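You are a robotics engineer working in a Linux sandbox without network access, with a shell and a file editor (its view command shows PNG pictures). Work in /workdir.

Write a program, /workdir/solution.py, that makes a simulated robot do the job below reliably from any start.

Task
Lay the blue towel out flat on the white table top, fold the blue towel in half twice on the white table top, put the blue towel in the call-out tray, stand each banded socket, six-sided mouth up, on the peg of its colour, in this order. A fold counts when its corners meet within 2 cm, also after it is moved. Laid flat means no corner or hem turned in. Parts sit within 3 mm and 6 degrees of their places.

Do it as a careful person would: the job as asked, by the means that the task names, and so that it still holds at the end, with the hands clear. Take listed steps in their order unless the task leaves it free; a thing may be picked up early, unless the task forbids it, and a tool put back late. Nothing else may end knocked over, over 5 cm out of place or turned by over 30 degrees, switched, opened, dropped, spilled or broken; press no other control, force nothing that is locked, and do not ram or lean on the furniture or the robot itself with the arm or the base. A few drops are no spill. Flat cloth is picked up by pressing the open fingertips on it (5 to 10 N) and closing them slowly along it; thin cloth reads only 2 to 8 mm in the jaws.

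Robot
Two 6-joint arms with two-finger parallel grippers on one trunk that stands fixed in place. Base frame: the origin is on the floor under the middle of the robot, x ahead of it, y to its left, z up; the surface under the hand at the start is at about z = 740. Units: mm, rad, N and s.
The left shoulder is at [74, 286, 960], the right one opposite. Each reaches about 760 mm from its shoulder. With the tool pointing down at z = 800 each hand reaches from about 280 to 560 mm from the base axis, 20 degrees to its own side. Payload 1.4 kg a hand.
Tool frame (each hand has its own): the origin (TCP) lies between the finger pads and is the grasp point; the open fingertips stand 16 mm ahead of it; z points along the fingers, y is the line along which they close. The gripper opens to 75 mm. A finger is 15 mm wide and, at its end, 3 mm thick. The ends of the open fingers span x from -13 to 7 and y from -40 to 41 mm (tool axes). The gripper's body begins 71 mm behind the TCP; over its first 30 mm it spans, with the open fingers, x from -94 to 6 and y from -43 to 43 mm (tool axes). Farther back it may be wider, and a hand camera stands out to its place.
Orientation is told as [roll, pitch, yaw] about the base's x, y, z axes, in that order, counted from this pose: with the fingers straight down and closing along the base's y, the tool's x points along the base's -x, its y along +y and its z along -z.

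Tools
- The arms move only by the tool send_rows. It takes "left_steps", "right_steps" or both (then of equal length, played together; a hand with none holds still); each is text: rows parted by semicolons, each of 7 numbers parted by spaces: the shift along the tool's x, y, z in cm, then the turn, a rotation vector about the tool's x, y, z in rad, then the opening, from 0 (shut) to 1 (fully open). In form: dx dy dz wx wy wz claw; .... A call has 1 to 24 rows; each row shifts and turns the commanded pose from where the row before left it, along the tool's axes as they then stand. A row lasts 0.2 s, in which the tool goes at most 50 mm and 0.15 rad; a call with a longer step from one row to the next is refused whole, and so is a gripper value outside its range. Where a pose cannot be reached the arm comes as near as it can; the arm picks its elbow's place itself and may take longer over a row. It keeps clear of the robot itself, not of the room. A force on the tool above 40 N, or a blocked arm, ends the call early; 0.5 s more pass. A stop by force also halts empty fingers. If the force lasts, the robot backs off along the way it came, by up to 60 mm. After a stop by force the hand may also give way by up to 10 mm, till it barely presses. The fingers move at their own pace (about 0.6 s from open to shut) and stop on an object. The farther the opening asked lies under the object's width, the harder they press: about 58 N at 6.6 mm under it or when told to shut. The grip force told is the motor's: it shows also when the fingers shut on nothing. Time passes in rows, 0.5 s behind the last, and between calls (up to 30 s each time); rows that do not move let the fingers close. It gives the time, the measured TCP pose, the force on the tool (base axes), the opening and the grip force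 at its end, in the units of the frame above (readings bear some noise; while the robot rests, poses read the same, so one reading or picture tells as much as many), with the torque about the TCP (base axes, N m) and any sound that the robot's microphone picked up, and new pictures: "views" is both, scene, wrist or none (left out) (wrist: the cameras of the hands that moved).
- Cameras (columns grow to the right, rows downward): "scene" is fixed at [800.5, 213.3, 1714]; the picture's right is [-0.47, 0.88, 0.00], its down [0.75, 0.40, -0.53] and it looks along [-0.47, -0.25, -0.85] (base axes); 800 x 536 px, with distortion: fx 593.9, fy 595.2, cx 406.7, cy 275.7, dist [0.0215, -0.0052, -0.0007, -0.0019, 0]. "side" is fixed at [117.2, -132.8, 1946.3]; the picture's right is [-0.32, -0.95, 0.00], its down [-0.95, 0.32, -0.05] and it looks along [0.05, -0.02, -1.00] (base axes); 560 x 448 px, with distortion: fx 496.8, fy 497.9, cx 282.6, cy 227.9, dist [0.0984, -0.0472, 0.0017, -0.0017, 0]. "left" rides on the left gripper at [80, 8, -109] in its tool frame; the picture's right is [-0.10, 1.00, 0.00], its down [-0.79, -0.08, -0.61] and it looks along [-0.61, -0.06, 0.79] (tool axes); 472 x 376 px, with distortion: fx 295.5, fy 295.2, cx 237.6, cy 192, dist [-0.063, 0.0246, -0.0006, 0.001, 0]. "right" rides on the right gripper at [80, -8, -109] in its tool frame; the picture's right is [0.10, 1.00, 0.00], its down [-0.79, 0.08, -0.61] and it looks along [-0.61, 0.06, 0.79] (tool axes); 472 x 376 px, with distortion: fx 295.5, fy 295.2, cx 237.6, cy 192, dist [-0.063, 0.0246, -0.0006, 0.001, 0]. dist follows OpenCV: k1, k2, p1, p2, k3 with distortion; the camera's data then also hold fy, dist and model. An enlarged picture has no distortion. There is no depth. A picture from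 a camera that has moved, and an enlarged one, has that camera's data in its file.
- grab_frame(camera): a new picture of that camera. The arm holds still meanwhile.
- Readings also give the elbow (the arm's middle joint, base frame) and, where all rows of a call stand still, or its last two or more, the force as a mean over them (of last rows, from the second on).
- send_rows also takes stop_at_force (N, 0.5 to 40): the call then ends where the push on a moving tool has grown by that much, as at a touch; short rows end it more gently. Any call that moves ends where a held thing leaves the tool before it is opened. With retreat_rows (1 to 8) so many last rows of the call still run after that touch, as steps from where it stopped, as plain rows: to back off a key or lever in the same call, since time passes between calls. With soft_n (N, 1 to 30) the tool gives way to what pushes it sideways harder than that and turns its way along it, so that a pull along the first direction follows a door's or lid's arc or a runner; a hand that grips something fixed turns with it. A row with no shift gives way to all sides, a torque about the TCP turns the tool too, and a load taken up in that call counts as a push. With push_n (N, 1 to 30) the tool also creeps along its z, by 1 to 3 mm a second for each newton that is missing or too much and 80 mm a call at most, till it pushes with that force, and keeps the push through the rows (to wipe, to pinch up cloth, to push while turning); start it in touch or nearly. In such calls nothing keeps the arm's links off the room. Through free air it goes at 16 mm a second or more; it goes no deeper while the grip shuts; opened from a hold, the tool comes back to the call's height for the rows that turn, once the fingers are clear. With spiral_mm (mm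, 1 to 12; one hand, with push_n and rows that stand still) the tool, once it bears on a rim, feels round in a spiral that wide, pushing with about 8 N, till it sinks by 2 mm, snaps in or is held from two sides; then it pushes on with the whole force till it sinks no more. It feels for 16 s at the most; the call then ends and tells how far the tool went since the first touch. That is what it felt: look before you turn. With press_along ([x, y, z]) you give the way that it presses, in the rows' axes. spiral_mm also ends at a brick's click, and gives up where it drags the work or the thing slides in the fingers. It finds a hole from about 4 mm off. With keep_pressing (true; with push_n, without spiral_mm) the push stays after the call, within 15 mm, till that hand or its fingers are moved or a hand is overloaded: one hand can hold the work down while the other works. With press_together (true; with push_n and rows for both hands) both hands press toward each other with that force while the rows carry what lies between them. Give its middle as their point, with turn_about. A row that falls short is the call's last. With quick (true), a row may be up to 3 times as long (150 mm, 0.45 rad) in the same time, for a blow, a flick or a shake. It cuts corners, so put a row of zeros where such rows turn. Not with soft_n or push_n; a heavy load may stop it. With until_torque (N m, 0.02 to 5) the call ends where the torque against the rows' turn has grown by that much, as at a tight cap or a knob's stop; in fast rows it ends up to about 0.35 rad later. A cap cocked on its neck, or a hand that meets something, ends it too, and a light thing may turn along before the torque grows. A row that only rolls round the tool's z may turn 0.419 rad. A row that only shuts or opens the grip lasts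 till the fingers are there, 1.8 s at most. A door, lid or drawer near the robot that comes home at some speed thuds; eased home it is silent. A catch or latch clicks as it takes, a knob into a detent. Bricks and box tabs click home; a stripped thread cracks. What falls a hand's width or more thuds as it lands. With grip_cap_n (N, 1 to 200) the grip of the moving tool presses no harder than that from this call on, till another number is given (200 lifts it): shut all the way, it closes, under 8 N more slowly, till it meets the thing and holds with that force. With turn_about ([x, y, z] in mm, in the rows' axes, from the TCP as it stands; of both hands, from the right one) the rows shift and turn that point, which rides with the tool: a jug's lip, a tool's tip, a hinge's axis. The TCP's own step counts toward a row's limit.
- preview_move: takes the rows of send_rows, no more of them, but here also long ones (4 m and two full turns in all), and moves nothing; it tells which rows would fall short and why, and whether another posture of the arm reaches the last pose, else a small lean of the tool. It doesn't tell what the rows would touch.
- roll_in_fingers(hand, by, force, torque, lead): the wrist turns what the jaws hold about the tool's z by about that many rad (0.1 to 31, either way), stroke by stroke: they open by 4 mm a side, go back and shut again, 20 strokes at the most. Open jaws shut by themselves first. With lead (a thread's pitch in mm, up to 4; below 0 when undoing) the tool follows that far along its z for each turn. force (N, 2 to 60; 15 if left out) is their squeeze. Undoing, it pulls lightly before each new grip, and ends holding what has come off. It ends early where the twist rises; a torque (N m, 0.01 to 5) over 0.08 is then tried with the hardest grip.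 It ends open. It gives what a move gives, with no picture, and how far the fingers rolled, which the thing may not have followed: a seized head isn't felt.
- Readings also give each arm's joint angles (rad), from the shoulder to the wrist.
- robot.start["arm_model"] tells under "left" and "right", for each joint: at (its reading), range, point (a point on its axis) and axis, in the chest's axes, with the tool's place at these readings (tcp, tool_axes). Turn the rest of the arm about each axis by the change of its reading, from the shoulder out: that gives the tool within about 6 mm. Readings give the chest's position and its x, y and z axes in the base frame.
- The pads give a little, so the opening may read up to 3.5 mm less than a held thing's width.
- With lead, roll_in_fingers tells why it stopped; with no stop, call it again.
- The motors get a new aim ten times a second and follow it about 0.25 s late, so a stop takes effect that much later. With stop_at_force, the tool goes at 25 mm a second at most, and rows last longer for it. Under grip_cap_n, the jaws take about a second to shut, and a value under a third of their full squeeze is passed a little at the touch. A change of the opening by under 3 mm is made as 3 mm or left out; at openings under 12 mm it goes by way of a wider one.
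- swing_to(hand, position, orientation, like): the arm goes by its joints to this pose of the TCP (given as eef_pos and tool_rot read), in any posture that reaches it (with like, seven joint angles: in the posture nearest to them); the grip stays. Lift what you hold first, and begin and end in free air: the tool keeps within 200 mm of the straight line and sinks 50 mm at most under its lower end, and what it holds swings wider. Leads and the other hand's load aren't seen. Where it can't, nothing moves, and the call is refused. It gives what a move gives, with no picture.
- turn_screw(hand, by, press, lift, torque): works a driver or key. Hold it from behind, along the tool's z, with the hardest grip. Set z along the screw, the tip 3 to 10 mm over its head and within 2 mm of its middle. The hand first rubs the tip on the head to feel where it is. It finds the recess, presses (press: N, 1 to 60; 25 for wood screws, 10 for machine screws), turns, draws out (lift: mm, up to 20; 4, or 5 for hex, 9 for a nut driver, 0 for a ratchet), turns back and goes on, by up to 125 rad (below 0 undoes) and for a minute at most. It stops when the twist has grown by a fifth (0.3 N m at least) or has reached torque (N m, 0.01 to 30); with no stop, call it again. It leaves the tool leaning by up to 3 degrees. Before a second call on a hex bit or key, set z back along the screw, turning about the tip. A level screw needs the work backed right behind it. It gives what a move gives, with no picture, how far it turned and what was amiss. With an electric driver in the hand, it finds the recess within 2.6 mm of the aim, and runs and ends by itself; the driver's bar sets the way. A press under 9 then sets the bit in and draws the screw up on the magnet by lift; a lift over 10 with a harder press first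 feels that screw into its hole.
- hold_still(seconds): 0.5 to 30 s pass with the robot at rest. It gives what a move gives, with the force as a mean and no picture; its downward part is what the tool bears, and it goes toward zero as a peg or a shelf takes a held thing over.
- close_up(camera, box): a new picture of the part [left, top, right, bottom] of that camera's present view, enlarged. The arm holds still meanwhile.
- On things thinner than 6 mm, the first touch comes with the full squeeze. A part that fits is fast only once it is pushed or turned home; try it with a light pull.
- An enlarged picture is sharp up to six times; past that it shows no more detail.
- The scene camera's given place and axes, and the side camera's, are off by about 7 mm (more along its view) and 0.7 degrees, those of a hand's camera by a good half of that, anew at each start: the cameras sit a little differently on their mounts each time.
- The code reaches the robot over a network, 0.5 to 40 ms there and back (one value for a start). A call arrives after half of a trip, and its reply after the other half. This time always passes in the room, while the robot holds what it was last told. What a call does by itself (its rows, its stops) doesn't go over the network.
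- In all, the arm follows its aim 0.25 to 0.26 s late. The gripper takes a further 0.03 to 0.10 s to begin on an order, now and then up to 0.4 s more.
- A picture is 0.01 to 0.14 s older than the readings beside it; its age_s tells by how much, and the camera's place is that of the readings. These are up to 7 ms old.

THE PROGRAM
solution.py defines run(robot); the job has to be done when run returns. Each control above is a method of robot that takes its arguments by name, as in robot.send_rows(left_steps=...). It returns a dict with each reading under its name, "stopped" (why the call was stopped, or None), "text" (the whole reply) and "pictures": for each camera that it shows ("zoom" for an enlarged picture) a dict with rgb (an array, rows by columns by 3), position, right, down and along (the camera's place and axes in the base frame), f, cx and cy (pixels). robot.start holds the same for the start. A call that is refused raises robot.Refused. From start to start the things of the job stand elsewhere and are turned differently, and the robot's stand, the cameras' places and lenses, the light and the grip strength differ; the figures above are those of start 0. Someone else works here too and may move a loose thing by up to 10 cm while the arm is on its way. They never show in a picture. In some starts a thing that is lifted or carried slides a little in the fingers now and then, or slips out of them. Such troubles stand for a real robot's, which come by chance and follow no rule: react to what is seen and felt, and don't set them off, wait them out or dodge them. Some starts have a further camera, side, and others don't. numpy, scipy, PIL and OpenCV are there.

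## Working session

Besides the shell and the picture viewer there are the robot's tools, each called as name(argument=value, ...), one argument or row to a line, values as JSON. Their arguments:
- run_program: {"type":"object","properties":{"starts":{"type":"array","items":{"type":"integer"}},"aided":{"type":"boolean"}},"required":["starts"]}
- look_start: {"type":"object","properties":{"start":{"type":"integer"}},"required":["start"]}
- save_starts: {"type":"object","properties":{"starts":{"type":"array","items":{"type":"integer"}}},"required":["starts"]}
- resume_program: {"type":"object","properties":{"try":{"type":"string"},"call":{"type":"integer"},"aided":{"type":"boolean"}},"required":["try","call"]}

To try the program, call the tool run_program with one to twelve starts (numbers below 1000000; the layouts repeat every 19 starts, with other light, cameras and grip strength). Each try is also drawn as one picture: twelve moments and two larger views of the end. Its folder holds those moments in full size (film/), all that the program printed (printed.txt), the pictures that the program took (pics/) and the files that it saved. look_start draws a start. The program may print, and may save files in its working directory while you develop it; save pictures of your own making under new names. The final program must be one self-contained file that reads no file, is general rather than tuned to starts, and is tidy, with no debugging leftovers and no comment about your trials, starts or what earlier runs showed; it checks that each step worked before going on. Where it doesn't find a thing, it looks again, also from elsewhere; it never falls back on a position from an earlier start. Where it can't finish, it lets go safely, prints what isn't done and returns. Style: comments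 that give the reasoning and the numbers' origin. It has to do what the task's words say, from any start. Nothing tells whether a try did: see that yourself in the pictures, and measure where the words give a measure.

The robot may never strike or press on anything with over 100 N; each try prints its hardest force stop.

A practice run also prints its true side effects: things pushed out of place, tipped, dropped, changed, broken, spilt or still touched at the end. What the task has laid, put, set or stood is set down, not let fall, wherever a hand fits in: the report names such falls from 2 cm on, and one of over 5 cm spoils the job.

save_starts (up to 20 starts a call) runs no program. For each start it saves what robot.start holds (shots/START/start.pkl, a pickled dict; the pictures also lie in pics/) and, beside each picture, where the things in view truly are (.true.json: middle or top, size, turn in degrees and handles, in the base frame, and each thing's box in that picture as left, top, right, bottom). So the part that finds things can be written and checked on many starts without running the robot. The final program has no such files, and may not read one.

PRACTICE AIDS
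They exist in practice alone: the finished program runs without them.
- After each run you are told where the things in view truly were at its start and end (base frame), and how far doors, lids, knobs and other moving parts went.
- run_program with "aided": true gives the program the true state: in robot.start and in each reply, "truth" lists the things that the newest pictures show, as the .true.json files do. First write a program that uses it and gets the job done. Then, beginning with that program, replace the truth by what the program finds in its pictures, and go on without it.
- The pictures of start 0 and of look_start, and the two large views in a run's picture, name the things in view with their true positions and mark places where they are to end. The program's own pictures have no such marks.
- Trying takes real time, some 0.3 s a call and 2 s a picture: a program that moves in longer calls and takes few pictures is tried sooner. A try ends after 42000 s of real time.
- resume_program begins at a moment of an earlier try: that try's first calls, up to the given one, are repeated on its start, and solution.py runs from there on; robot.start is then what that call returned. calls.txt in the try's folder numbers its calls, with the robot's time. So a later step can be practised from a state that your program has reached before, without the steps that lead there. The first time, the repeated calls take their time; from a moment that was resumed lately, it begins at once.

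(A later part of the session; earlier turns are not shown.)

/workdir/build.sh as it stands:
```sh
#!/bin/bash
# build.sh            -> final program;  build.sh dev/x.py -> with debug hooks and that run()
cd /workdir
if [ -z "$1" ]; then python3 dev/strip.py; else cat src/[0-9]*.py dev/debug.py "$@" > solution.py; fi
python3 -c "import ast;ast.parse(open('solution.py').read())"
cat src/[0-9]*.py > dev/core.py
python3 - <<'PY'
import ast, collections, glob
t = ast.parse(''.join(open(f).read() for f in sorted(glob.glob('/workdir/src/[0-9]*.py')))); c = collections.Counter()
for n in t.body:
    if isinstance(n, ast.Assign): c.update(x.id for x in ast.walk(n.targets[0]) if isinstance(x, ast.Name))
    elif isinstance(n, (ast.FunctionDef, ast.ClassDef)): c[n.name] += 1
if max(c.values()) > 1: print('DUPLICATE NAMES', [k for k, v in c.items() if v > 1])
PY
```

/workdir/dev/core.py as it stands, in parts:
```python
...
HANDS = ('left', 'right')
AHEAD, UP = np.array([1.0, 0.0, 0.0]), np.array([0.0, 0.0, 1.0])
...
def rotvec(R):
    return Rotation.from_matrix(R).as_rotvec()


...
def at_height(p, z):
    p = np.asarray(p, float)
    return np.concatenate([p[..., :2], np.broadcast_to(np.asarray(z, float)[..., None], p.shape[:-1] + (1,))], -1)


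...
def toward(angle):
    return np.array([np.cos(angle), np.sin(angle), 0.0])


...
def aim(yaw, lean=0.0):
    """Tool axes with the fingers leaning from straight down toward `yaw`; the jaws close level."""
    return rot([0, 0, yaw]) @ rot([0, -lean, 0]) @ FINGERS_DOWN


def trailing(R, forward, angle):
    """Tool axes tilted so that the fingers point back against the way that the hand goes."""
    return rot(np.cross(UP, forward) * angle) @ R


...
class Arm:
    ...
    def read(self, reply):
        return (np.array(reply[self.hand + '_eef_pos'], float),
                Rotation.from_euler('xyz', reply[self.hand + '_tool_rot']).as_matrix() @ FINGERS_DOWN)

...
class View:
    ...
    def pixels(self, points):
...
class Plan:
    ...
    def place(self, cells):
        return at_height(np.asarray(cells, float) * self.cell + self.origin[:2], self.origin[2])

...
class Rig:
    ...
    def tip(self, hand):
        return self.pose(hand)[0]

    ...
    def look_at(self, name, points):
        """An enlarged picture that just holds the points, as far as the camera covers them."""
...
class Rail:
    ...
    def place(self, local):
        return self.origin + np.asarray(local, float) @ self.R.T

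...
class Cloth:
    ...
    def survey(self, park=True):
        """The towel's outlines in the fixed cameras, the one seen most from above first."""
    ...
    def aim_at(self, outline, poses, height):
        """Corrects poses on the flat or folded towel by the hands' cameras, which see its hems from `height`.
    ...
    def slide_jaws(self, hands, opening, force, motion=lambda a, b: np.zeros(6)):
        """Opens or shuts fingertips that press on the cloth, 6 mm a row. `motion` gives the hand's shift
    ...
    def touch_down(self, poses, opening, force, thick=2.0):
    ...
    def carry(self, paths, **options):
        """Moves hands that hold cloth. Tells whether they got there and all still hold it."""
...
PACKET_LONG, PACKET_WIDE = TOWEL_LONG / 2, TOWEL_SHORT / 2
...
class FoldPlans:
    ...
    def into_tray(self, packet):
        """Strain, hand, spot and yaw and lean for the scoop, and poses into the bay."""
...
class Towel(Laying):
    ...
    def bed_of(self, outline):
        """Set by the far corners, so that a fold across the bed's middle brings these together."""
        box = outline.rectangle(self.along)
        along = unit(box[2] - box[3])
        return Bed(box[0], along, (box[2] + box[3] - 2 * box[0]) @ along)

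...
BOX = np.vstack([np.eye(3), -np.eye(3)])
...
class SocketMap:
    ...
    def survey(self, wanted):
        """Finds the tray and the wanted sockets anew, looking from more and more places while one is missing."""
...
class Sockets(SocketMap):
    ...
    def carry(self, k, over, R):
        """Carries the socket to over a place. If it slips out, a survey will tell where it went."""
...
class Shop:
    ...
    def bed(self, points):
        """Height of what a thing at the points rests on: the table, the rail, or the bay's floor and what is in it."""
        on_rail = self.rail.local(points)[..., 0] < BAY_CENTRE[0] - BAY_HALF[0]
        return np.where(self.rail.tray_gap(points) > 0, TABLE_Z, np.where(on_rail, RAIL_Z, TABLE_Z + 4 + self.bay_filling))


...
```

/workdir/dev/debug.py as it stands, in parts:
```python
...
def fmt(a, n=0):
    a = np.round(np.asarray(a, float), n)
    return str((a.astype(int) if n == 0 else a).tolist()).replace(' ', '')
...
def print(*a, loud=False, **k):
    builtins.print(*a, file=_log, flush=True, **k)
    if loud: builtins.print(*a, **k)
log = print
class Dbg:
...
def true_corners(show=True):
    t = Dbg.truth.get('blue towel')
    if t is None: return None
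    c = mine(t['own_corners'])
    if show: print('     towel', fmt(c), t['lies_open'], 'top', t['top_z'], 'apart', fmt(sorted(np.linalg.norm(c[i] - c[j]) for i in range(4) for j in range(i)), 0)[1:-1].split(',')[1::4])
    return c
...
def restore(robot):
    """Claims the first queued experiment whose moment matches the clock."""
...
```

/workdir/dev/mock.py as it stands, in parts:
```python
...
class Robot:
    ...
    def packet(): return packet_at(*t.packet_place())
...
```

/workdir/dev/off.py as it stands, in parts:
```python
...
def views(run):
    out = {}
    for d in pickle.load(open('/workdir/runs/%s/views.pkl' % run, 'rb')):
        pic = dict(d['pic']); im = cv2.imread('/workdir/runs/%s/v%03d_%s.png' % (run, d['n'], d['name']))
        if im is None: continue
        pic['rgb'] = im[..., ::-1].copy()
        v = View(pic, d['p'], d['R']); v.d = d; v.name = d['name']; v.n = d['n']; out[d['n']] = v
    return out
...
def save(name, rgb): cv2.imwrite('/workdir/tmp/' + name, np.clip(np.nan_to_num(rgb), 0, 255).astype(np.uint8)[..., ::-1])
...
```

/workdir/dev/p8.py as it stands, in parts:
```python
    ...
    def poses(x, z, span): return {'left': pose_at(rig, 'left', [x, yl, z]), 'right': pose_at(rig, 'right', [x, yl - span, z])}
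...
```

```bash
cd /workdir && grep -E "^(flat\?|LAY|near hem|span|pressed|STEP|RES|hem ends|lowest|FELL|stopped|SWUNG)" runs/113_start14/log.txt | cut -c1-130 | head -90; cat dev/lay3.py | head -30
```

```text
flat? short by [326,68,331,42] area 0.206 blunt [20,3,15,5] skew -24
lowest [446,-201,1059]
span 378.3349251324031
hem ends 
hem ends 
LAY outward None
flat? short by [37,127,-3,135] area 0.365 blunt [12,16,3,118] skew -1
lowest [380,-218,1061]
span 333.5613811106972
hem ends 
hem ends 
LAY outward None
flat? short by [73,184,74,180] area 0.335 blunt [6,10,25,5] skew 7
lowest [408,-231,1051]
lowest [410,-236,1051]
lowest [410,-239,1051]
span 404.4008570019638
hem ends 
hem ends [327,-403,742] 0.86 0.60 [323,-412,742] 0.82 0.22
span 430.68579589540786
hem ends [436,-345,742] 0.80 0.09 [425,-392,742] 0.72 0.09
hem ends [364,-359,742] 0.73 0.15
span 382.50599453940794
LAY outward 382.50599453940794
flat? short by [36,191,33,233] area 0.233 blunt [4,26,8,11] skew 4
lowest [400,-204,1031]
span 429.46676814127045
hem ends [403,-346,742] 0.87 0.59 [401,-350,742] 0.86 0.50
stopped 0.2
span 470.3650236812872
hem ends [393,-411,742] 0.33 0.65 [394,-410,742] 0.23 0.62
hem ends [310,-370,742] 0.93 0.39 [307,-379,742] 0.62 0.37
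span 394.53251327235984
LAY outward 394.53251327235984
flat? short by [9,121,5,120] area 0.596 blunt [5,26,2,12] skew 5
near hem [[333,-51,742],[338,-477,742]] 426 outward False
span 372.5341768281531
LAY inward 372.5341768281531
flat? short by [39,55,3,4] area 0.905 blunt [1,12,3,2] skew 35
flat? short by [24,43,1,2] area 0.936 blunt [0,17,3,2] skew 26
flat? short by [23,35,3,5] area 0.945 blunt [1,20,4,2] skew 21
near hem [[174,60,742],[175,-364,742]] 424 wiped False
LAY outward False
flat? short by [25,34,3,5] area 0.945 blunt [1,19,4,2] skew 22
near hem [[175,62,742],[175,-363,742]] 425 None False
span 351.2889999555616
LAY outward 351.2889999555616
flat? short by [45,172,3,139] area 0.464 blunt [0,11,12,17] skew 10
near hem [[329,-26,742],[426,-406,742]] 393 outward False
span 343.37096515350254
LAY outward 343.37096515350254
flat? short by [40,231,61,163] area 0.300 blunt [2,12,8,4] skew -21
lowest [393,-108,1025]
lowest [396,-117,1025]
span 426.26763048511384
hem ends 
hem ends 
LAY outward None
flat? short by [28,154,38,216] area 0.341 blunt [1,6,4,20] skew 11
lowest [379,-193,1108]
span 403.4319438620211
hem ends [395,-371,742] 0.83 0.63 [391,-372,742] 0.93 0.37
span 381.2730162802596
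LAY outward 381.2730162802596
flat? short by [9,92,4,77] area 0.688 blunt [3,26,3,3] skew -7
near hem [[253,-17,742],[277,-405,742]] 389 outward False
span 353.3980474483853
LAY outward 353.3980474483853
flat? short by [1,95,-4,95] area 0.690 blunt [5,4,3,3] skew -1
near hem [[284,7,742],[287,-415,742]] 422 outward True
span 383.2740613727794
LAY inward 383.2740613727794
flat? short by [2,42,1,2] area 0.905 blunt [2,2,28,4] skew 13
near hem [[229,48,742],[268,-376,742]] 426 inward True
span 382.23069099556346
LAY outward 382.23069099556346
flat? short by [3,123,-4,93] area 0.636 blunt [5,25,5,4] skew -7
near hem [[292,-11,742],[324,-401,742]] 391 outward False
span 353.6254769532611
LAY outward 353.6254769532611
flat? short by [9,93,-3,109] area 0.676 blunt [10,5,2,3] skew -6
lowest [350,-168,1065]
span 419.32163017326445
hem ends [370,-372,742] 0.37 0.29
hem ends [341,-364,742] 0.77 0.12 [322,-321,742] 0.77 0.07 [342,-377,742] 0.58 0.20 [319,-329,742] 0.54 0.07
span 378.9680080022443
LAY outward 378.9680080022443
flat? short by [5,125,15,111] area 0.612 blunt [25,6,6,3] skew -8
near hem [[339,-7,742],[323,-428,742]] 422 outward False
span 386.2463689818612
"""per lay attempt: time, kind, result"""
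import sys, glob, re, numpy as np
for d in sorted(glob.glob('/workdir/runs/%s_start*' % sys.argv[1]), key=lambda d: int(d.split('start')[1])):
    if len(sys.argv) > 2 and d.split('start')[1] not in sys.argv[2:]: continue
    L = open(d + '/log.txt').read().split('\n'); t = 0; kind = '-'; print('==', d.split('start')[1])
    for i, l in enumerate(L):
        m = re.match(r'  #(\d+) t(\d+)', l)
        if m: n, t = m.groups()
        if l.startswith('LAY'): kind = l.split()[1][:3] + ('X' if l.split()[2] in ('None', 'False') else ' ' + l.split()[2][:3])
        if l.startswith('RES'): print('  ', l[:60]); kind = 'res'
        if l.startswith('flat?') and 'towel' in L[i - 1]:
            w = L[i - 1].split(); c = np.array(eval(w[1])); a = l.split()
            if float(a[5]) > 0.85: print('  #%s t%s %s' % (L[i - 2].split()[2], t, kind), a[3], a[5], a[7], 'open', w[2], 'top', w[4][:3], 'z', c[:, 2] - 740)
            else: print('  #%s t%s %s' % (L[i - 2].split()[2], t, kind), a[5])
            kind = 'wipe'
```

```bash
cd /workdir/dev && python3 lay3.py 113 14 | cut -c1-120; python3 lay3.py 113 12 16 2 11 5 4 7 9 3 17 0 | grep -v RES | cut -c1-110
```

```text
== 14
  #53 t74 - 0.206
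  #106 t211 outX 0.365
  #169 t326 outX 0.335
  #288 t551 out 382 0.233
  #383 t729 out 394 0.596
  #409 t789 inw 372 [39,55,3,4] 0.905 [1,12,3,2] open 0.91 top 771 z [10  4  1  1]
  #427 t820 wipe [24,43,1,2] 0.936 [0,17,3,2] open 0.93 top 758 z [9 1 1 1]
  #445 t851 wipe [23,35,3,5] 0.945 [1,20,4,2] open 0.94 top 759 z [9 1 1 1]
  #469 t882 outX [25,34,3,5] 0.945 [1,19,4,2] open 0.94 top 759 z [9 1 1 1]
  #492 t925 out 351 0.464
  #518 t981 out 343 0.300
  #588 t1110 outX 0.341
  #645 t1229 out 381 0.688
  #671 t1284 out 353 0.690
  #699 t1351 inw 383 [2,42,1,2] 0.905 [2,2,28,4] open 0.9 top 765 z [ 1 25  1 13]
  #725 t1406 out 382 0.636
  #751 t1461 out 353 0.676
  #815 t1589 out 378 0.612
  #843 t1644 inw 386 0.801
  #869 t1695 out 387 0.580
  #898 t1752 inw 389 [12,29,1,7] 0.944 [1,22,1,24] open 0.94 top 765 z [5 1 4 5]
  #922 t1801 out 371 0.665
  #948 t1855 inw 388 [0,42,10,3] 0.947 [6,1,4,1] open 0.94 top 765 z [ 1 19  1 12]
  #966 t1886 wipe [-2,14,2,0] 0.987 [6,0,16,1] open 0.99 top 761 z [ 1 19  1 21]
  #978 t1907 wipe [-2,14,2,0] 0.987 [6,0,15,1] open 0.99 top 761 z [ 1 19  1 21]
  #1002 t1956 out 365 0.691
  #1060 t2070 out 372 0.411
  #1111 t2171 outX 0.531
  #1176 t2303 out 373 0.703
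  #1204 t2359 inw 383 [14,22,2,18] 0.925 [1,1,5,8] open 0.93 top 758 z [3 1 1 1]
  #1222 t2390 wipe [0,9,2,4] 0.985 [1,2,6,9] open 0.99 top 753 z [3 1 2 1]
   RES end t2418 cpu 157 wall 5477
== 0
== 2
  #69 t133 - 0.142
  #139 t247 outX 0.262
  #207 t385 out 396 0.634
  #235 t446 inw 378 [-2,0,3,1] 1.001 [7,2,3,3] open 1.0 top 757 z [ 1  8  6 17]
== 3
  #60 t86 - 0.197
  #124 t239 out 405 0.663
  #149 t287 inw 396 [5,0,0,5] 0.997 [6,2,4,3] open 1.0 top 749 z [1 9 1 1]
== 4
  #69 t137 - 0.176
  #132 t262 out 358 0.641
  #158 t329 inw 393 [-1,48,11,20] 0.906 [2,1,10,0] open 0.9 top 763 z [1 1 1 8]
  #176 t359 wipe [-3,50,11,20] 0.903 [1,1,10,1] open 0.9 top 763 z [1 1 1 9]
  #202 t408 inw 403 [-2,47,12,19] 0.908 [1,0,11,0] open 0.91 top 764 z [1 1 1 9]
  #220 t439 wipe [-2,46,14,20] 0.907 [1,1,10,0] open 0.91 top 764 z [1 1 1 9]
  #244 t483 out 404 0.625
  #272 t537 inw 397 [-3,0,-2,0] 1.009 [0,3,1,1] open 0.98 top 757 z [ 1  1  5 17]
  #297 t604 res [-3,42,-2,2] 0.944 [2,7,5,1] open 0.94 top 772 z [ 1  1  2 18]
  #321 t658 out 406 0.624
  #368 t740 out 363 0.566
  #394 t789 inw 403 [-2,2,4,4] 1.001 [0,2,1,5] open 0.99 top 760 z [ 1 20  8 16]
== 5
  #60 t90 - 0.169
  #123 t237 out 354 0.642
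  #150 t294 inw 376 [13,11,-2,1] 0.972 [3,2,24,3] open 0.97 top 755 z [1 1 1 1]
  #176 t350 out 380 0.805
  #201 t404 inw 392 [1,-1,-3,0] 1.010 [1,2,2,3] open 1.0 top 747 z [3 2 1 1]
== 7
  #60 t87 - 0.187
  #123 t249 out 368 0.613
  #158 t327 out 354 0.741
  #186 t384 inw 390 [-2,2,2,3] 0.999 [1,3,3,15] open 1.0 top 761 z [ 1  1  2 21]
  #201 t411 wipe [-2,2,2,3] 1.000 [1,3,3,9] open 1.0 top 755 z [ 1  1  2 15]
== 9
  #60 t86 - 0.170
  #133 t259 out 331 0.418
  #200 t379 out 364 0.689
  #225 t427 inw 391 [4,4,1,2] 0.959 [2,3,6,3] open 0.95 top 769 z [1 7 1 1]
  #243 t458 wipe [-4,0,4,0] 1.008 [1,1,6,3] open 1.0 top 749 z [1 7 1 1]
  #303 t562 res 0.496
  #349 t654 outX 0.353
  #406 t767 out 369 0.631
  #433 t822 inw 383 [-4,2,5,-1] 1.002 [13,0,4,3] open 1.0 top 749 z [6 6 1 1]
  #446 t845 wipe [-5,2,2,-2] 1.005 [13,1,4,2] open 1.0 top 750 z [6 6 1 1]
  #470 t890 out 386 0.628
  #497 t943 inw 398 [-3,-1,2,0] 1.010 [1,2,2,10] open 1.0 top 752 z [ 1  1  5 12]
  #512 t972 wipe [-3,-1,2,0] 1.010 [1,2,2,7] open 1.0 top 750 z [ 1  1  5 10]
== 11
  #53 t75 - 0.240
  #117 t242 out 399 0.680
  #145 t311 inw 395 [-2,3,4,-1] 1.000 [2,1,6,3] open 1.0 top 746 z [1 1 1 1]
== 12
  #53 t74 - 0.186
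  #116 t226 out 395 0.690
  #145 t283 inw 370 [-1,8,1,0] 0.992 [15,2,4,3] open 0.99 top 763 z [ 6 23  1  1]
  #158 t303 wipe [-2,8,1,0] 0.995 [10,3,4,2] open 0.99 top 762 z [ 6 22  1  1]
== 16
  #70 t142 - 0.200
  #131 t268 out 348 0.710
  #157 t322 inw 399 [-3,2,1,-2] 1.009 [1,2,7,3] open 1.0 top 765 z [ 1  1  1 25]
  #239 t465 res 0.277
  #320 t592 outX 0.346
  #388 t705 outX 0.522
  #447 t821 out 379 0.684
  #475 t881 inw 389 [0,4,4,6] 0.987 [11,1,4,2] open 0.99 top 754 z [ 1 14  1 13]
  #488 t903 wipe [0,5,5,1] 0.992 [11,1,4,5] open 0.98 top 754 z [ 1 14  1 13]
== 17
  #82 t166 - 0.187
  #146 t284 out 388 0.429
  #194 t373 outX 0.475
  #240 t461 outX 0.308
  #320 t618 outX 0.295
  #384 t753 out 375 0.670
  #410 t826 inw 393 [3,3,-1,1] 0.990 [2,2,7,5] open 0.99 top 753 z [4 1 1 1]
```

```bash
cd /workdir/dev && cat dog.py | head -30; cat > tab.py <<'EOF'
"""corners through the folds, in the order near-left, near-right, far-right, far-left of the flat towel"""
import sys, glob, re, pickle, numpy as np
for b in sys.argv[1:]:
  for d in sorted(glob.glob('/workdir/runs/%s_start*' % b), key=lambda d: int(d.split('start')[1])):
    L = open(d + '/log.txt').read().split('\n'); lane = pickle.load(open(d + '/state.pkl', 'rb'))['lane']
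    A = np.array([lane['side'], lane['out'], [0, 0, 1]]); order = None; c = None
    for i, l in enumerate(L):
        if l.startswith('     towel'): c = np.array(eval(l.split()[1]), float)
        if l.startswith('flat?'): flat = l
        if l.startswith('fold1') and c is not None:
            u = (c - c.mean(0)) @ A.T
            if np.ptp(u[:, 1]) > 250:
                order = [int(np.argmax(u[:, :2] @ w)) for w in ((-1, -1), (1, -1), (1, 1), (-1, 1))]
                print(d.split('/')[-1], 'BAD ' if order[0] % 2 else 'good', order, 'z', (c[order, 2] - 740).astype(int), 'blunt', flat.split()[7], 'skew', flat.split()[9])
        if l.startswith('RES state') and order:
            s = int(l[9]); k = c[order]
            if s == 1: print('     s1 FL-NL', ((k[3] - k[0]) @ A.T).astype(int), 'FR-NR', ((k[2] - k[1]) @ A.T).astype(int))
            elif np.ptp(k, axis=0).max() < 100:
                B = A
                if s == 3:
                    print('     s3 d%.0f' % np.linalg.norm(k[:, None] - k, axis=-1).max(), 'z', (k[:, 2] - 740).astype(int)); continue
                print('     s%d d%.0f' % (s, np.linalg.norm(k[:, None] - k, axis=-1).max()), 'rel NR: FR', ((k[2] - k[1]) @ B.T).astype(int), 'FL', ((k[3] - k[1]) @ B.T).astype(int), 'NL', ((k[0] - k[1]) @ B.T).astype(int))
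EOF
python3 tab.py 113 078 2>&1 | cut -c1-120
```

```text
"""heights of corners 0..3 at each survey where the towel lies open"""
import sys, glob, re, numpy as np
for d in sorted(glob.glob('/workdir/runs/%s_start*' % sys.argv[1]), key=lambda d: int(d.split('start')[1])):
    L = open(d + '/log.txt').read().split('\n'); out = []; t = 0
    for i, l in enumerate(L):
        m = re.match(r'  #(\d+) t(\d+)', l)
        if m: t = m[2]
        if l.startswith('pressed corner'): out.append('P')
        if l.startswith('RES flat'): out.append('|F|')
        if l.startswith('flat?') and 'towel' in L[i - 1]:
            w = L[i - 1].split(); c = np.array(eval(w[1]))
            if float(w[2]) > 0.93:
                k = c[:, 0].argsort()[:2]
                out.append(','.join(('%d' % (c[j, 2] - 741)) + ('n' if j in k else '') for j in (1, 3)) + ('!' if c[[0, 2], 2].max() > 752 else ''))
    print(d.split('start')[1], ' '.join(out))
Traceback (most recent call last):
  File "/workdir/dev/tab.py", line 5, in <module>
    L = open(d + '/log.txt').read().split('\n'); lane = pickle.load(open(d + '/state.pkl', 'rb'))['lane']
                                                                    ~~~~^^^^^^^^^^^^^^^^^^^^^^^^
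FileNotFoundError: [Errno 2] No such file or directory: '/workdir/runs/113_start0/state.pkl'
```

```bash
cd /workdir/dev && sed -i "s|    L = open(d + '/log.txt').read().split('\\\\n'); lane|    if not glob.glob(d + '/state.pkl'): continue\n    L = open(d + '/log.txt').read().split('\\\\n'); lane|" tab.py && python3 tab.py 113 078 2>&1 | cut -c1-120; cat p32.py
```

```text
113_start2 BAD  [3, 0, 1, 2] z [17  1  8  6] blunt [7,2,3,3] skew -1
     s1 FL-NL [1 5 6] FR-NR [-7  7 11]
     s2 d25 rel NR: FR [-5  5  3] FL [ 3  8 10] NL [-12  11  18]
     s3 d33 z [24  5 11 15]
113_start3 BAD  [3, 0, 1, 2] z [1 1 9 1] blunt [6,2,4,3] skew -4
     s1 FL-NL [-4  2  1] FR-NR [-7  5  9]
     s2 d21 rel NR: FR [-4  5  1] FL [16  6  2] NL [ 4 10  3]
     s3 d14 z [11  5  8  9]
113_start4 good [0, 3, 2, 1] z [ 1 17  5  1] blunt [0,3,1,1] skew 3
113_start4 good [0, 3, 2, 1] z [ 1 16  8 20] blunt [0,2,1,5] skew 5
     s1 FL-NL [ 7  2 20] FR-NR [0 7 7]
     s2 d15 rel NR: FR [1 6 1] FL [0 9 3] NL [ 1 14  4]
     s3 d12 z [10  5  7  8]
113_start5 good [2, 1, 0, 3] z [1 2 3 1] blunt [1,2,2,3] skew 1
     s1 FL-NL [3 2 2] FR-NR [0 2 4]
     s2 d6 rel NR: FR [0 0 3] FL [-3  0  4] NL [-1  0  6]
     s3 d5 z [10  5  8  9]
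113_start7 good [2, 1, 0, 3] z [ 2  1  1 15] blunt [1,3,3,9] skew 4
     s1 FL-NL [11  8 15] FR-NR [4 3 1]
     s2 d13 rel NR: FR [4 3 1] FL [4 4 3] NL [9 7 4]
     s3 d10 z [10  5  6  8]
113_start9 BAD  [3, 0, 1, 2] z [1 1 7 1] blunt [1,1,6,3] skew -3
     s1 FL-NL [-2 -2  1] FR-NR [-11   4   6]
     s1 FL-NL [-2 -2  1] FR-NR [-11   4   6]
     s1 FL-NL [-2 -2  1] FR-NR [-11   4   6]
     s1 FL-NL [-2 -2  1] FR-NR [-11   4   6]
113_start9 good [2, 1, 0, 3] z [ 5  1  1 10] blunt [1,2,2,7] skew 5
     s1 FL-NL [ 9  0 11] FR-NR [1 5 0]
     s2 d13 rel NR: FR [1 4 1] FL [-3  6  2] NL [ 1 10  8]
     s3 d11 z [13  5  6  8]
113_start11 BAD  [1, 2, 3, 0] z [1 1 1 1] blunt [2,1,6,3] skew -1
     s1 FL-NL [-2  4  2] FR-NR [-10   7   0]
     s2 d16 rel NR: FR [-9  6  0] FL [ 4 11  4] NL [-10  11   3]
     s3 d34 z [10  5  5 12]
113_start12 BAD  [1, 2, 3, 0] z [22  1  1  6] blunt [10,3,4,2] skew 2
     s1 FL-NL [-20  22   5] FR-NR [-5  7  0]
     s2 d35 rel NR: FR [-4  6  0] FL [ 5 12  1] NL [-20   4  22]
     s3 d42 z [28  5  5  7]
113_start16 BAD  [1, 2, 3, 0] z [ 1  1 25  1] blunt [1,2,7,3] skew -5
     s1 FL-NL [-24  15   1] FR-NR [-21  -3  25]
     s2 d28 rel NR: FR [-5  3  1] FL [15  9  0] NL [-6  8 18]
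     s3 d24 z [23  5  6  8]
113_start16 BAD  [1, 2, 3, 0] z [14  1 13  1] blunt [11,1,4,5] skew -2
     s1 FL-NL [-22  21   0] FR-NR [-12   5  13]
     s2 d32 rel NR: FR [-6  2  2] FL [ 6 10  2] NL [-20   7  18]
     s3 d31 z [22  5  7  8]
113_start17 BAD  [3, 0, 1, 2] z [1 4 1 1] blunt [2,2,7,5] skew -7
     s1 FL-NL [-1 -1  1] FR-NR [-8  1  1]
     s2 d18 rel NR: FR [-8  0  1] FL [8 0 0] NL [0 4 3]
     s3 d16 z [8 5 6 7]
Traceback (most recent call last):
  File "/workdir/dev/tab.py", line 15, in <module>
    print(d.split('/')[-1], 'BAD ' if order[0] % 2 else 'good', order, 'z', (c[order, 2] - 740).astype(int), 'blunt', fl
                                                                                                                        
IndexError: list index out of range
_run = run
_T = Towel.__init__
def _dT(self, shop):
    save_state(shop.rig, Dbg.cal, edge=vars(shop.edge), lane=vars(shop.lane), sockets=shop.sockets); print('towel begins at', Dbg.n, 't%.0f' % shop.rig.reply['clock'], 'lane', fmt(shop.lane.origin), fmt(shop.lane.out, 2), shop.lane.depth, loud=True)
    Dbg.verbose = True; Dbg.shop = shop; _T(self, shop)
Towel.__init__ = _dT
_L = Laying.lay_out
def _dL(self, anew):
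    o = _L(self, anew); metrics('flat', self); return o
Laying.lay_out = _dL
@guarded
def run(robot):
    global TIME_LIMIT
    TIME_LIMIT = 2400
    _run(robot); Dbg.rig.look('scene')
    print('RES end t%.0f' % Dbg.rig.reply['clock'], 'cpu %.0f' % time.process_time(), 'wall %.0f' % (time.time() - Dbg.t0), loud=True)
```

```bash
cd /workdir/runs && for s in 11 2 12 4 5 17; do echo "== $s"; awk '/^into tray/{f=1} f&&/SNAP dragged/{exit} f' 113_start$s/log.txt | cut -c1-170; done
```

```text
== 11
into tray left 0.17 0.0
  #199 t432 r21 l [347,-95,864] F[-3,4,-1] o74.6 g0 
as_seen [8.705,-7.004,-0.004,0.015] 67 0.91
  #202 t434 r3 l [355,-112,785] F[-6,8,0] o44.7 g0 
  #203 t435 r3 l [355,-115,761] F[-1,0,1] o44.7 g0 
  #204 t436 r1 l [354,-114,753] F[1,0,2] o44.7 g0 
  #205 t438 r8 l [353,-113,744] F[4,-4,11] o44.7 g0 
  #206 t445 r11 l [357,-151,747] F[0,1,10] o5.9 g11 
  #207 t447 r2 l [359,-146,762] F[3,-3,0] o2.9 g54 
SNAP scooped 208 [[465,135,6],[432,144,6],[461,135,1],[452,143,1]] l[265,83,22] o2.9 gap 275
  #209 t452 r24 l [465,145,781] F[4,-2,-1] o2.9 g54 
  #210 t458 r24 l [471,465,775] F[-7,-3,0] o2.9 g54 
== 2
into tray left 0.18 0.0
  #289 t574 r21 l [348,-96,866] F[-4,4,0] o75.0 g0 
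as_seen [0.318,-3.925,-0.005,0.021] 65 1.00
  #292 t576 r3 l [344,-106,786] F[0,0,2] o45.1 g0 
  #293 t577 r3 l [345,-105,759] F[4,-4,0] o45.1 g0 
  #294 t578 r1 l [345,-107,752] F[5,-7,-2] o45.1 g0 
  #295 t580 r8 l [344,-107,742] F[-1,1,10] o44.9 g0 
  #296 t583 r11 l [346,-146,745] F[-2,5,10] o3.2 g56 
  #297 t584 r2 l [346,-140,764] F[0,1,-2] o3.0 g56 
SNAP scooped 298 [[446,132,1],[442,138,7],[450,134,12],[422,138,19]] l[258,70,24] o3.0 gap 271
  #299 t590 r24 l [466,145,778] F[7,-2,-2] o3.0 g56 
  #300 t595 r24 l [473,465,769] F[-10,-6,1] o3.0 g56 
== 12
into tray left 0.35 0.1
  #212 t421 r22 l [327,-119,864] F[-5,8,-1] o75.0 g0 
as_seen [-0.032,-7.661,0.001,0.021] 71 1.00
  #215 t423 r3 l [340,-133,786] F[-4,4,1] o45.0 g0 
  #216 t424 r3 l [341,-135,760] F[-3,2,1] o45.0 g0 
  #217 t425 r1 l [340,-134,751] F[2,-4,0] o45.0 g0 
  #218 t427 r8 l [340,-134,744] F[2,-4,10] o44.9 g0 
  #219 t431 r11 l [346,-171,744] F[-2,5,9] o3.8 g60 
  #220 t432 r2 l [343,-167,762] F[0,0,-2] o3.4 g60 
SNAP scooped 221 [[456,136,2],[419,130,24],[452,129,1],[447,135,1]] l[264,76,22] o3.4 gap 247
  #222 t437 r24 l [462,110,771] F[5,-1,-1] o3.4 g60 
  #223 t442 r24 l [464,430,789] F[-6,-4,0] o3.4 g60 
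  #224 t444 r3 l [463,470,773] F[-8,-4,0] o3.4 g60 
== 4
into tray left 0.30 0.0
  #448 t914 r21 l [354,-91,864] F[-8,8,0] o75.0 g0 
as_seen [-3.124,-4.872,0.003,-0.001] 69 0.97
  #451 t916 r3 l [349,-109,785] F[-1,1,1] o45.1 g0 
  #452 t917 r3 l [351,-108,760] F[-2,2,1] o45.1 g0 
  #453 t918 r1 l [350,-107,751] F[7,-7,-2] o45.1 g0 
  #454 t920 r8 l [349,-108,738] F[-1,3,9] o45.1 g0 
  #455 t924 r11 l [354,-143,737] F[-3,5,10] o4.2 g54 
  #456 t925 r2 l [354,-139,762] F[1,0,-2] o3.7 g52 
SNAP scooped 457 [[453,138,5],[451,135,4],[452,132,2],[450,125,1]] l[259,64,22] o3.7 gap 275
  #458 t930 r24 l [479,143,781] F[-4,0,0] o3.7 g53 
  #459 t936 r24 l [485,462,772] F[6,3,-1] o3.7 g53 
== 5
into tray right 1.11 0.0
  #255 t502 r15 r [321,-421,863] F[-3,1,1] o74.3 g0 
as_seen [3.339,-3.558,-0.005,0.002] 48 1.00
  #258 t504 r3 r [324,-433,785] F[-2,1,2] o45.3 g0 
  #259 t505 r3 r [326,-434,761] F[0,1,2] o45.3 g0 
  #260 t506 r1 r [325,-433,752] F[0,-1,2] o45.3 g0 
  #261 t508 r8 r [325,-434,742] F[-1,1,8] o45.5 g0 
  #262 t511 r11 r [320,-466,742] F[0,2,10] o4.4 g50 
  #263 t512 r2 r [321,-466,769] F[3,-1,-3] o3.9 g50 
SNAP scooped 264 [[437,146,4],[437,145,1],[434,145,7],[434,144,5]] r[255,78,29] o3.9 gap 627
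  #265 t517 r24 r [548,-257,796] F[-10,-2,0] o3.9 g50 
  #266 t522 r19 r [728,-78,772] F[-13,-4,3] o3.9 g50 
== 17
into tray right 0.90 0.0
  #464 t933 r15 r [370,-333,863] F[-4,1,0] o75.1 g0 
as_seen [5.964,-5.385,-0.01,0.004] 47 0.98
  #467 t935 r3 r [378,-349,786] F[0,1,1] o45.1 g0 
  #468 t936 r3 r [380,-349,760] F[-2,0,2] o45.1 g0 
  #469 t937 r1 r [379,-350,753] F[0,0,2] o45.1 g0 
  #470 t939 r8 r [379,-350,741] F[-2,0,8] o45.1 g1 
  #471 t947 r11 r [379,-380,742] F[-2,4,11] o6.3 g20 
  #472 t948 r2 r [380,-381,769] F[0,0,-2] o4.1 g55 
SNAP scooped 473 [[444,143,1],[435,145,2],[453,143,1],[445,148,4]] r[263,81,29] o4.1 gap 622
  #474 t954 r24 r [463,-85,794] F[8,4,-1] o4.1 g55 
  #475 t958 r19 r [462,166,768] F[5,6,-1] o3.7 g55 
```

```bash
cd /workdir/dev && cat > t80.py <<'EOF'
from off import *
tiles = []
for run, n in (('113_start11', 208), ('113_start2', 298), ('113_start12', 221), ('113_start4', 457)):
    V = views(run); v = V[n]; tip = v.d['poses']['left'][0]
    u = v.pixels(tip + [0, -60, -15]); s = 420 / (260 * v.focal[0] / np.linalg.norm(tip - v.p))
    tiles.append(cv2.warpAffine(v.rgb, np.array([[s, 0, 210 - s * u[0]], [0, s, 170 - s * u[1]]]), (420, 340), flags=cv2.INTER_AREA))
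    h = max(k for k in V if k < n and V[k].name == 'left'); tiles.append(cv2.resize(V[h].rgb, (420, 340)))
save('a.png', np.vstack([np.hstack(tiles[0::2]), np.hstack(tiles[1::2])]))
EOF
python3 t80.py
```

```text
(no output)
```

View /workdir/tmp/a.png

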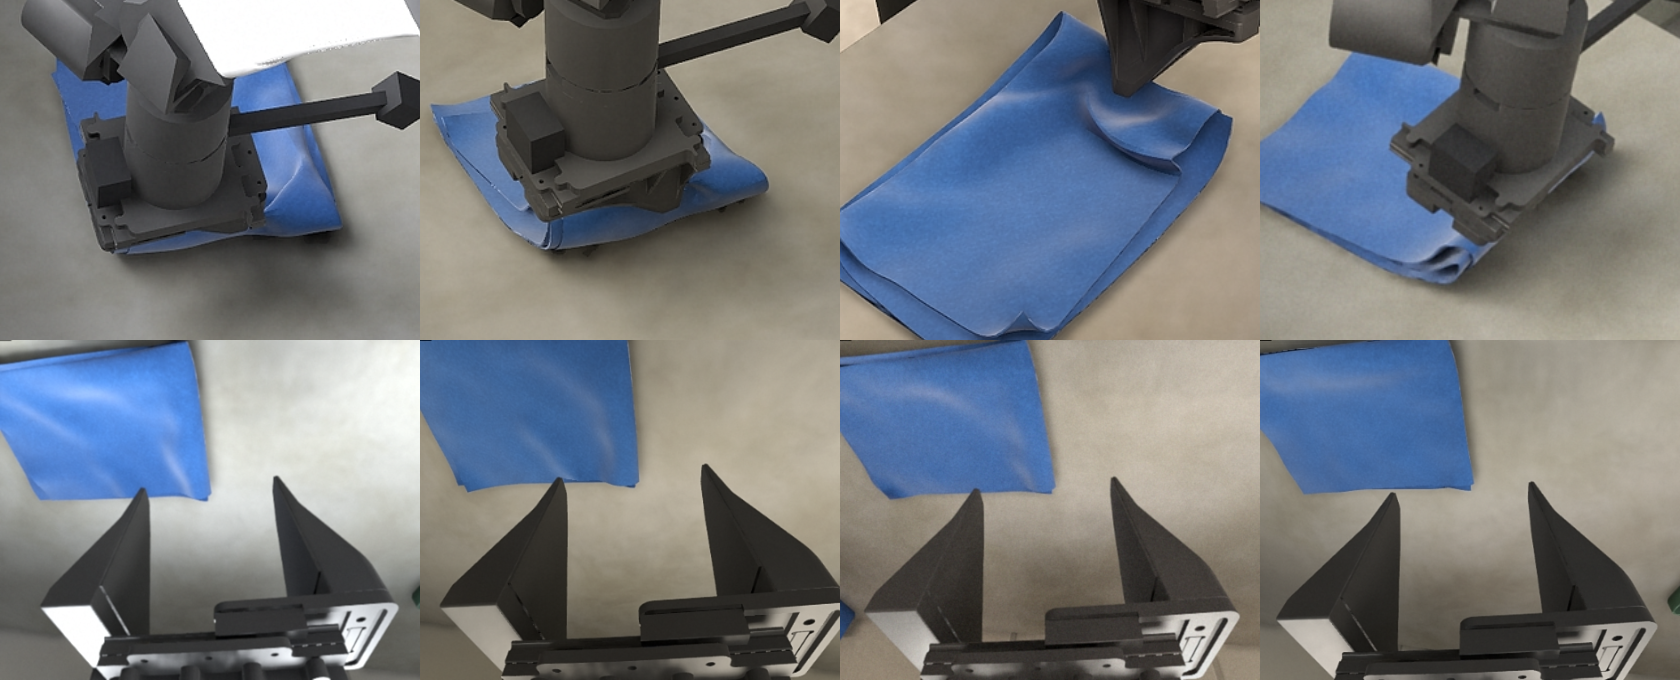

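```bash
cd /workdir; ls runs | tr '\n' ' ' | cut -c1-1500
```

```text
002_start2 003_start2 004_start2 005_start2 006_start0 006_start1 007_start2 008_start1 008_start12 008_start2 008_start3 008_start5 008_start8 009_start1 009_start4 009_start6 009_start7 010_start11 010_start12 010_start14 010_start15 010_start18 010_start2 011_start15 012_start15 013_start15 015_start0 015_start11 015_start17 015_start2 015_start3 015_start4 015_start5 015_start8 016_start0 016_start11 016_start14 016_start17 016_start2 016_start3 016_start4 016_start5 017_start0 017_start11 017_start14 017_start17 017_start2 017_start3 017_start4 017_start5 018_start11 019_start11 020_start11 021_start11 022_start11 023_start11 024_start11 025_start11 026_start11 027_start11 028_start11 029_start11 030_start11 031_start11 032_start11 033_start11 034_start11 035_start11 036_start11 037_start11 038_start11 039_start11 040_start11 041_start11 042_start11 043_start11 044_start11 045_start11 046_start11 047_start11 048_start11 049_start11 050_start11 051_start11 051_start12 051_start14 051_start17 051_start18 051_start3 051_start5 051_start7 052_start12 053_start12 054_start12 055_start12 056_start12 057_start12 058_start12 059_start0 059_start11 059_start3 059_start5 060_start1 060_start10 060_start11 060_start16 060_start3 060_start5 061_start1 061_start10 061_start16 061_start3 061_start4 061_start5 062_start1 062_start10 062_start16 062_start3 062_start4 062_start5 063_start3 064_start3 065_start0 065_start1 065_start10 065_start11 065_start12 065_start16 065_start17 065_st
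```

```bash
cd /workdir
cat > dev/p46.py <<'EOF'
# tray scoop variants from a folded packet
def stack(what, t, bed):
    t.rig.look_at('scene', [bed.place(a, o, z) for a in (-50, 280) for o in (-40, 190) for z in (0, 60)])
    c = true_corners(False); A = np.array([bed.along, bed.out, UP]); d = (c - bed.corner) @ A.T
    if what == 'before': Dbg.order = np.argsort(d[:, 2])
    print(what, fmt(d[Dbg.order]), 'max %.0f' % np.linalg.norm(c[:, None] - c, axis=-1).max(), 'o%.1f' % min(map(Dbg.rig.opening, HANDS)), loud=True)
@guarded
def run(robot):
    rig, shop, q = restore(robot)
    deep, opening, force, follow, layers, out = (q.get(k, v) for k, v in dict(deep=23, opening=45, force=7.5, follow=0.6, layers=4, out=PACKET_WIDE / 2).items())
    t = Towel(shop); t.middle = shop.lane.place(100, 1.5 * PACKET_LONG); t.along = toward(np.radians(q.get('along', -90)))
    outline = t.survey()[0]; packet = t.bed_of(outline); stack('before', t, packet)
    strain, hand, (spot, yaw, lean), poses = t.plans.into_tray(packet)
    spot, facing = packet.place(deep - opening / 2, out), -packet.along
    axes = lambda gap: trailing(aim(yaw, lean), facing, np.interp(gap, [11.5, opening], [q.get('last', 0.35), layers / opening]) if 'last' in q else layers / max(gap, 11.5))
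    spot, R = t.aim_at(outline, {hand: (spot, axes(opening))}, 120)[hand]
    def see(what):
        rig.look_at(hand, rig.tip(hand) + 40 * BOX * [1, 1, 0.5]); A = np.array([packet.along, packet.out, UP])
        print(what, fmt((rig.tip(hand) - spot) @ A.T), 'tilt %.2f' % rig.axes(hand)[2, 1], 'o%.1f' % rig.opening(hand), end=' | ', loud=True)
    t.touch_down({hand: (spot, R)}, opening, force, 8.0); see('down')
    def motion(a, b): return np.r_[follow * (b - a) * facing, rotvec(axes(b) @ axes(a).T)]
    for gap in q.get('stages', []) + [0]:
        t.slide_jaws([hand], gap, force, motion=motion); see('shut')
    t.carry({hand: [(at_height(rig.tip(hand), spot[2] + 33), rig.axes(hand))]}, speed=100); see('up')
    stack('scooped', t, packet)
    if q.get('drag', 1):
        t.carry({hand: poses[:q.get('poses', 4)]}, speed=80); stack('drawn', t, packet)
EOF
./build.sh dev/p46.py && cd dev && python3 q.py 113_start11 196 "stages=[30,15]" "force=14" "follow=0.3" "layers=1" && cat q.py
```

```text
"""q.py RUN CALL "k=v,..." ... : queue experiments"""
import sys, pickle, time
for i, a in enumerate(sys.argv[3:] or ['']):
    pickle.dump(dict(run=sys.argv[1], call=int(sys.argv[2]), **eval('dict(%s)' % a)), open('/workdir/tmp/queue/%.3f_%d.pkl' % (time.time(), i), 'wb'))
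```

resume_program(
  try="113_start11",
  call=196,
  aided=true,
)

```text
start 11: the program ran to its end; ended at 458 s after 28 calls; force stops 0; side effects: blue towel is still touched; picture: runs/116_start11/film.png
truly, at the start (base frame, mm): blue towel middle [380.0, 81.0, 762.0], its own corners [[442.0, 212.0, 750.0], [391.0, 98.0, 741.0], [326.0, -54.0, 742.0], [319.0, 144.0, 741.0]], 26% lying open; white table top top [500.0, -170.0, 740.0], turned 90.0 degrees; call-out tray top [479.0, 380.0, 744.0], turned -90.0 degrees; red banded socket middle [186.0, 226.0, 755.0], turned 98.0 degrees; blue banded socket middle [188.0, 301.0, 755.0], turned -37.0 degrees; green banded socket middle [267.0, 415.0, 755.0], turned -116.0 degrees; yellow banded socket middle [253.0, 507.0, 755.0], turned -16.0 degrees; purple banded socket middle [233.0, 207.0, 755.0], turned -58.0 degrees; orange banded socket middle [184.0, 567.0, 755.0], turned -99.0 degrees; white banded socket middle [208.0, 497.0, 755.0], turned -42.0 degrees; black banded socket middle [271.0, 333.0, 755.0], turned -57.0 degrees; pink banded socket middle [261.0, 458.0, 755.0], turned -102.0 degrees; call-out tray middle [445.0, 380.0, 754.0], turned -90.0 degrees
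truly, at the end (base frame, mm): blue towel middle [403.0, -93.0, 749.0], its own corners [[426.0, -221.0, 746.0], [444.0, -192.0, 745.0], [421.0, -216.0, 741.0], [432.0, -210.0, 741.0]], 25% lying open; white table top top [500.0, -170.0, 740.0], turned 90.0 degrees; call-out tray top [479.0, 380.0, 744.0], turned -90.0 degrees; red banded socket middle [186.0, 226.0, 755.0], turned 98.0 degrees; blue banded socket middle [188.0, 301.0, 755.0], turned -37.0 degrees; green banded socket middle [267.0, 415.0, 755.0], turned -116.0 degrees; yellow banded socket middle [253.0, 507.0, 755.0], turned -16.0 degrees; purple banded socket middle [233.0, 207.0, 755.0], turned -58.0 degrees; orange banded socket middle [184.0, 567.0, 755.0], turned -99.0 degrees; white banded socket middle [208.0, 497.0, 755.0], turned -42.0 degrees; black banded socket middle [271.0, 333.0, 755.0], turned -57.0 degrees; pink banded socket middle [261.0, 458.0, 755.0], turned -102.0 degrees; call-out tray middle [445.0, 380.0, 754.0], turned -90.0 degrees; folded orange t-shirt middle [371.0, -739.0, 769.0], turned -89.0 degrees; folded orange t-shirt middle [388.0, -734.0, 749.0], turned -91.0 degrees
EXP {'run': '113_start11', 'call': 196, 'stages': [30, 15]}
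before [[206,146,1],[215,139,1],[206,151,4],[221,150,5]] max 16 o74.6
down [-1,-1,4] tilt -0.09 o44.7 | shut [3,-2,4] tilt -0.12 o30.1 | shut [14,-4,4] tilt -0.24 o14.5 | shut [31,-7,9] tilt -0.34 o4.4 | up [24,-5,21] tilt -0.30 o4.0 | scooped [[218,143,1],[227,136,1],[196,148,5],[231,141,6]] max 35 o4.0
drawn [[115,140,1],[119,128,1],[99,155,5],[125,132,6]] max 34 o3.7
```

```bash
cd /workdir/dev && cat > own.py <<'EOF'
"""own.py RUN... : the hand's close-ups of each run in a row"""
from off import *
rows = []
for run in sys.argv[1:]:
    V = views(run); T = [cv2.resize(v.rgb, (330, 263), interpolation=cv2.INTER_AREA) for n, v in sorted(V.items()) if v.name in HANDS and not v.lens.any()]
    rows.append(np.hstack(T))
w = max(r.shape[1] for r in rows); save('a.png', np.vstack([np.pad(r, ((0, 0), (0, w - r.shape[1]), (0, 0))) for r in rows]))
EOF
python3 own.py 116_start11
```

```text
(no output)
```

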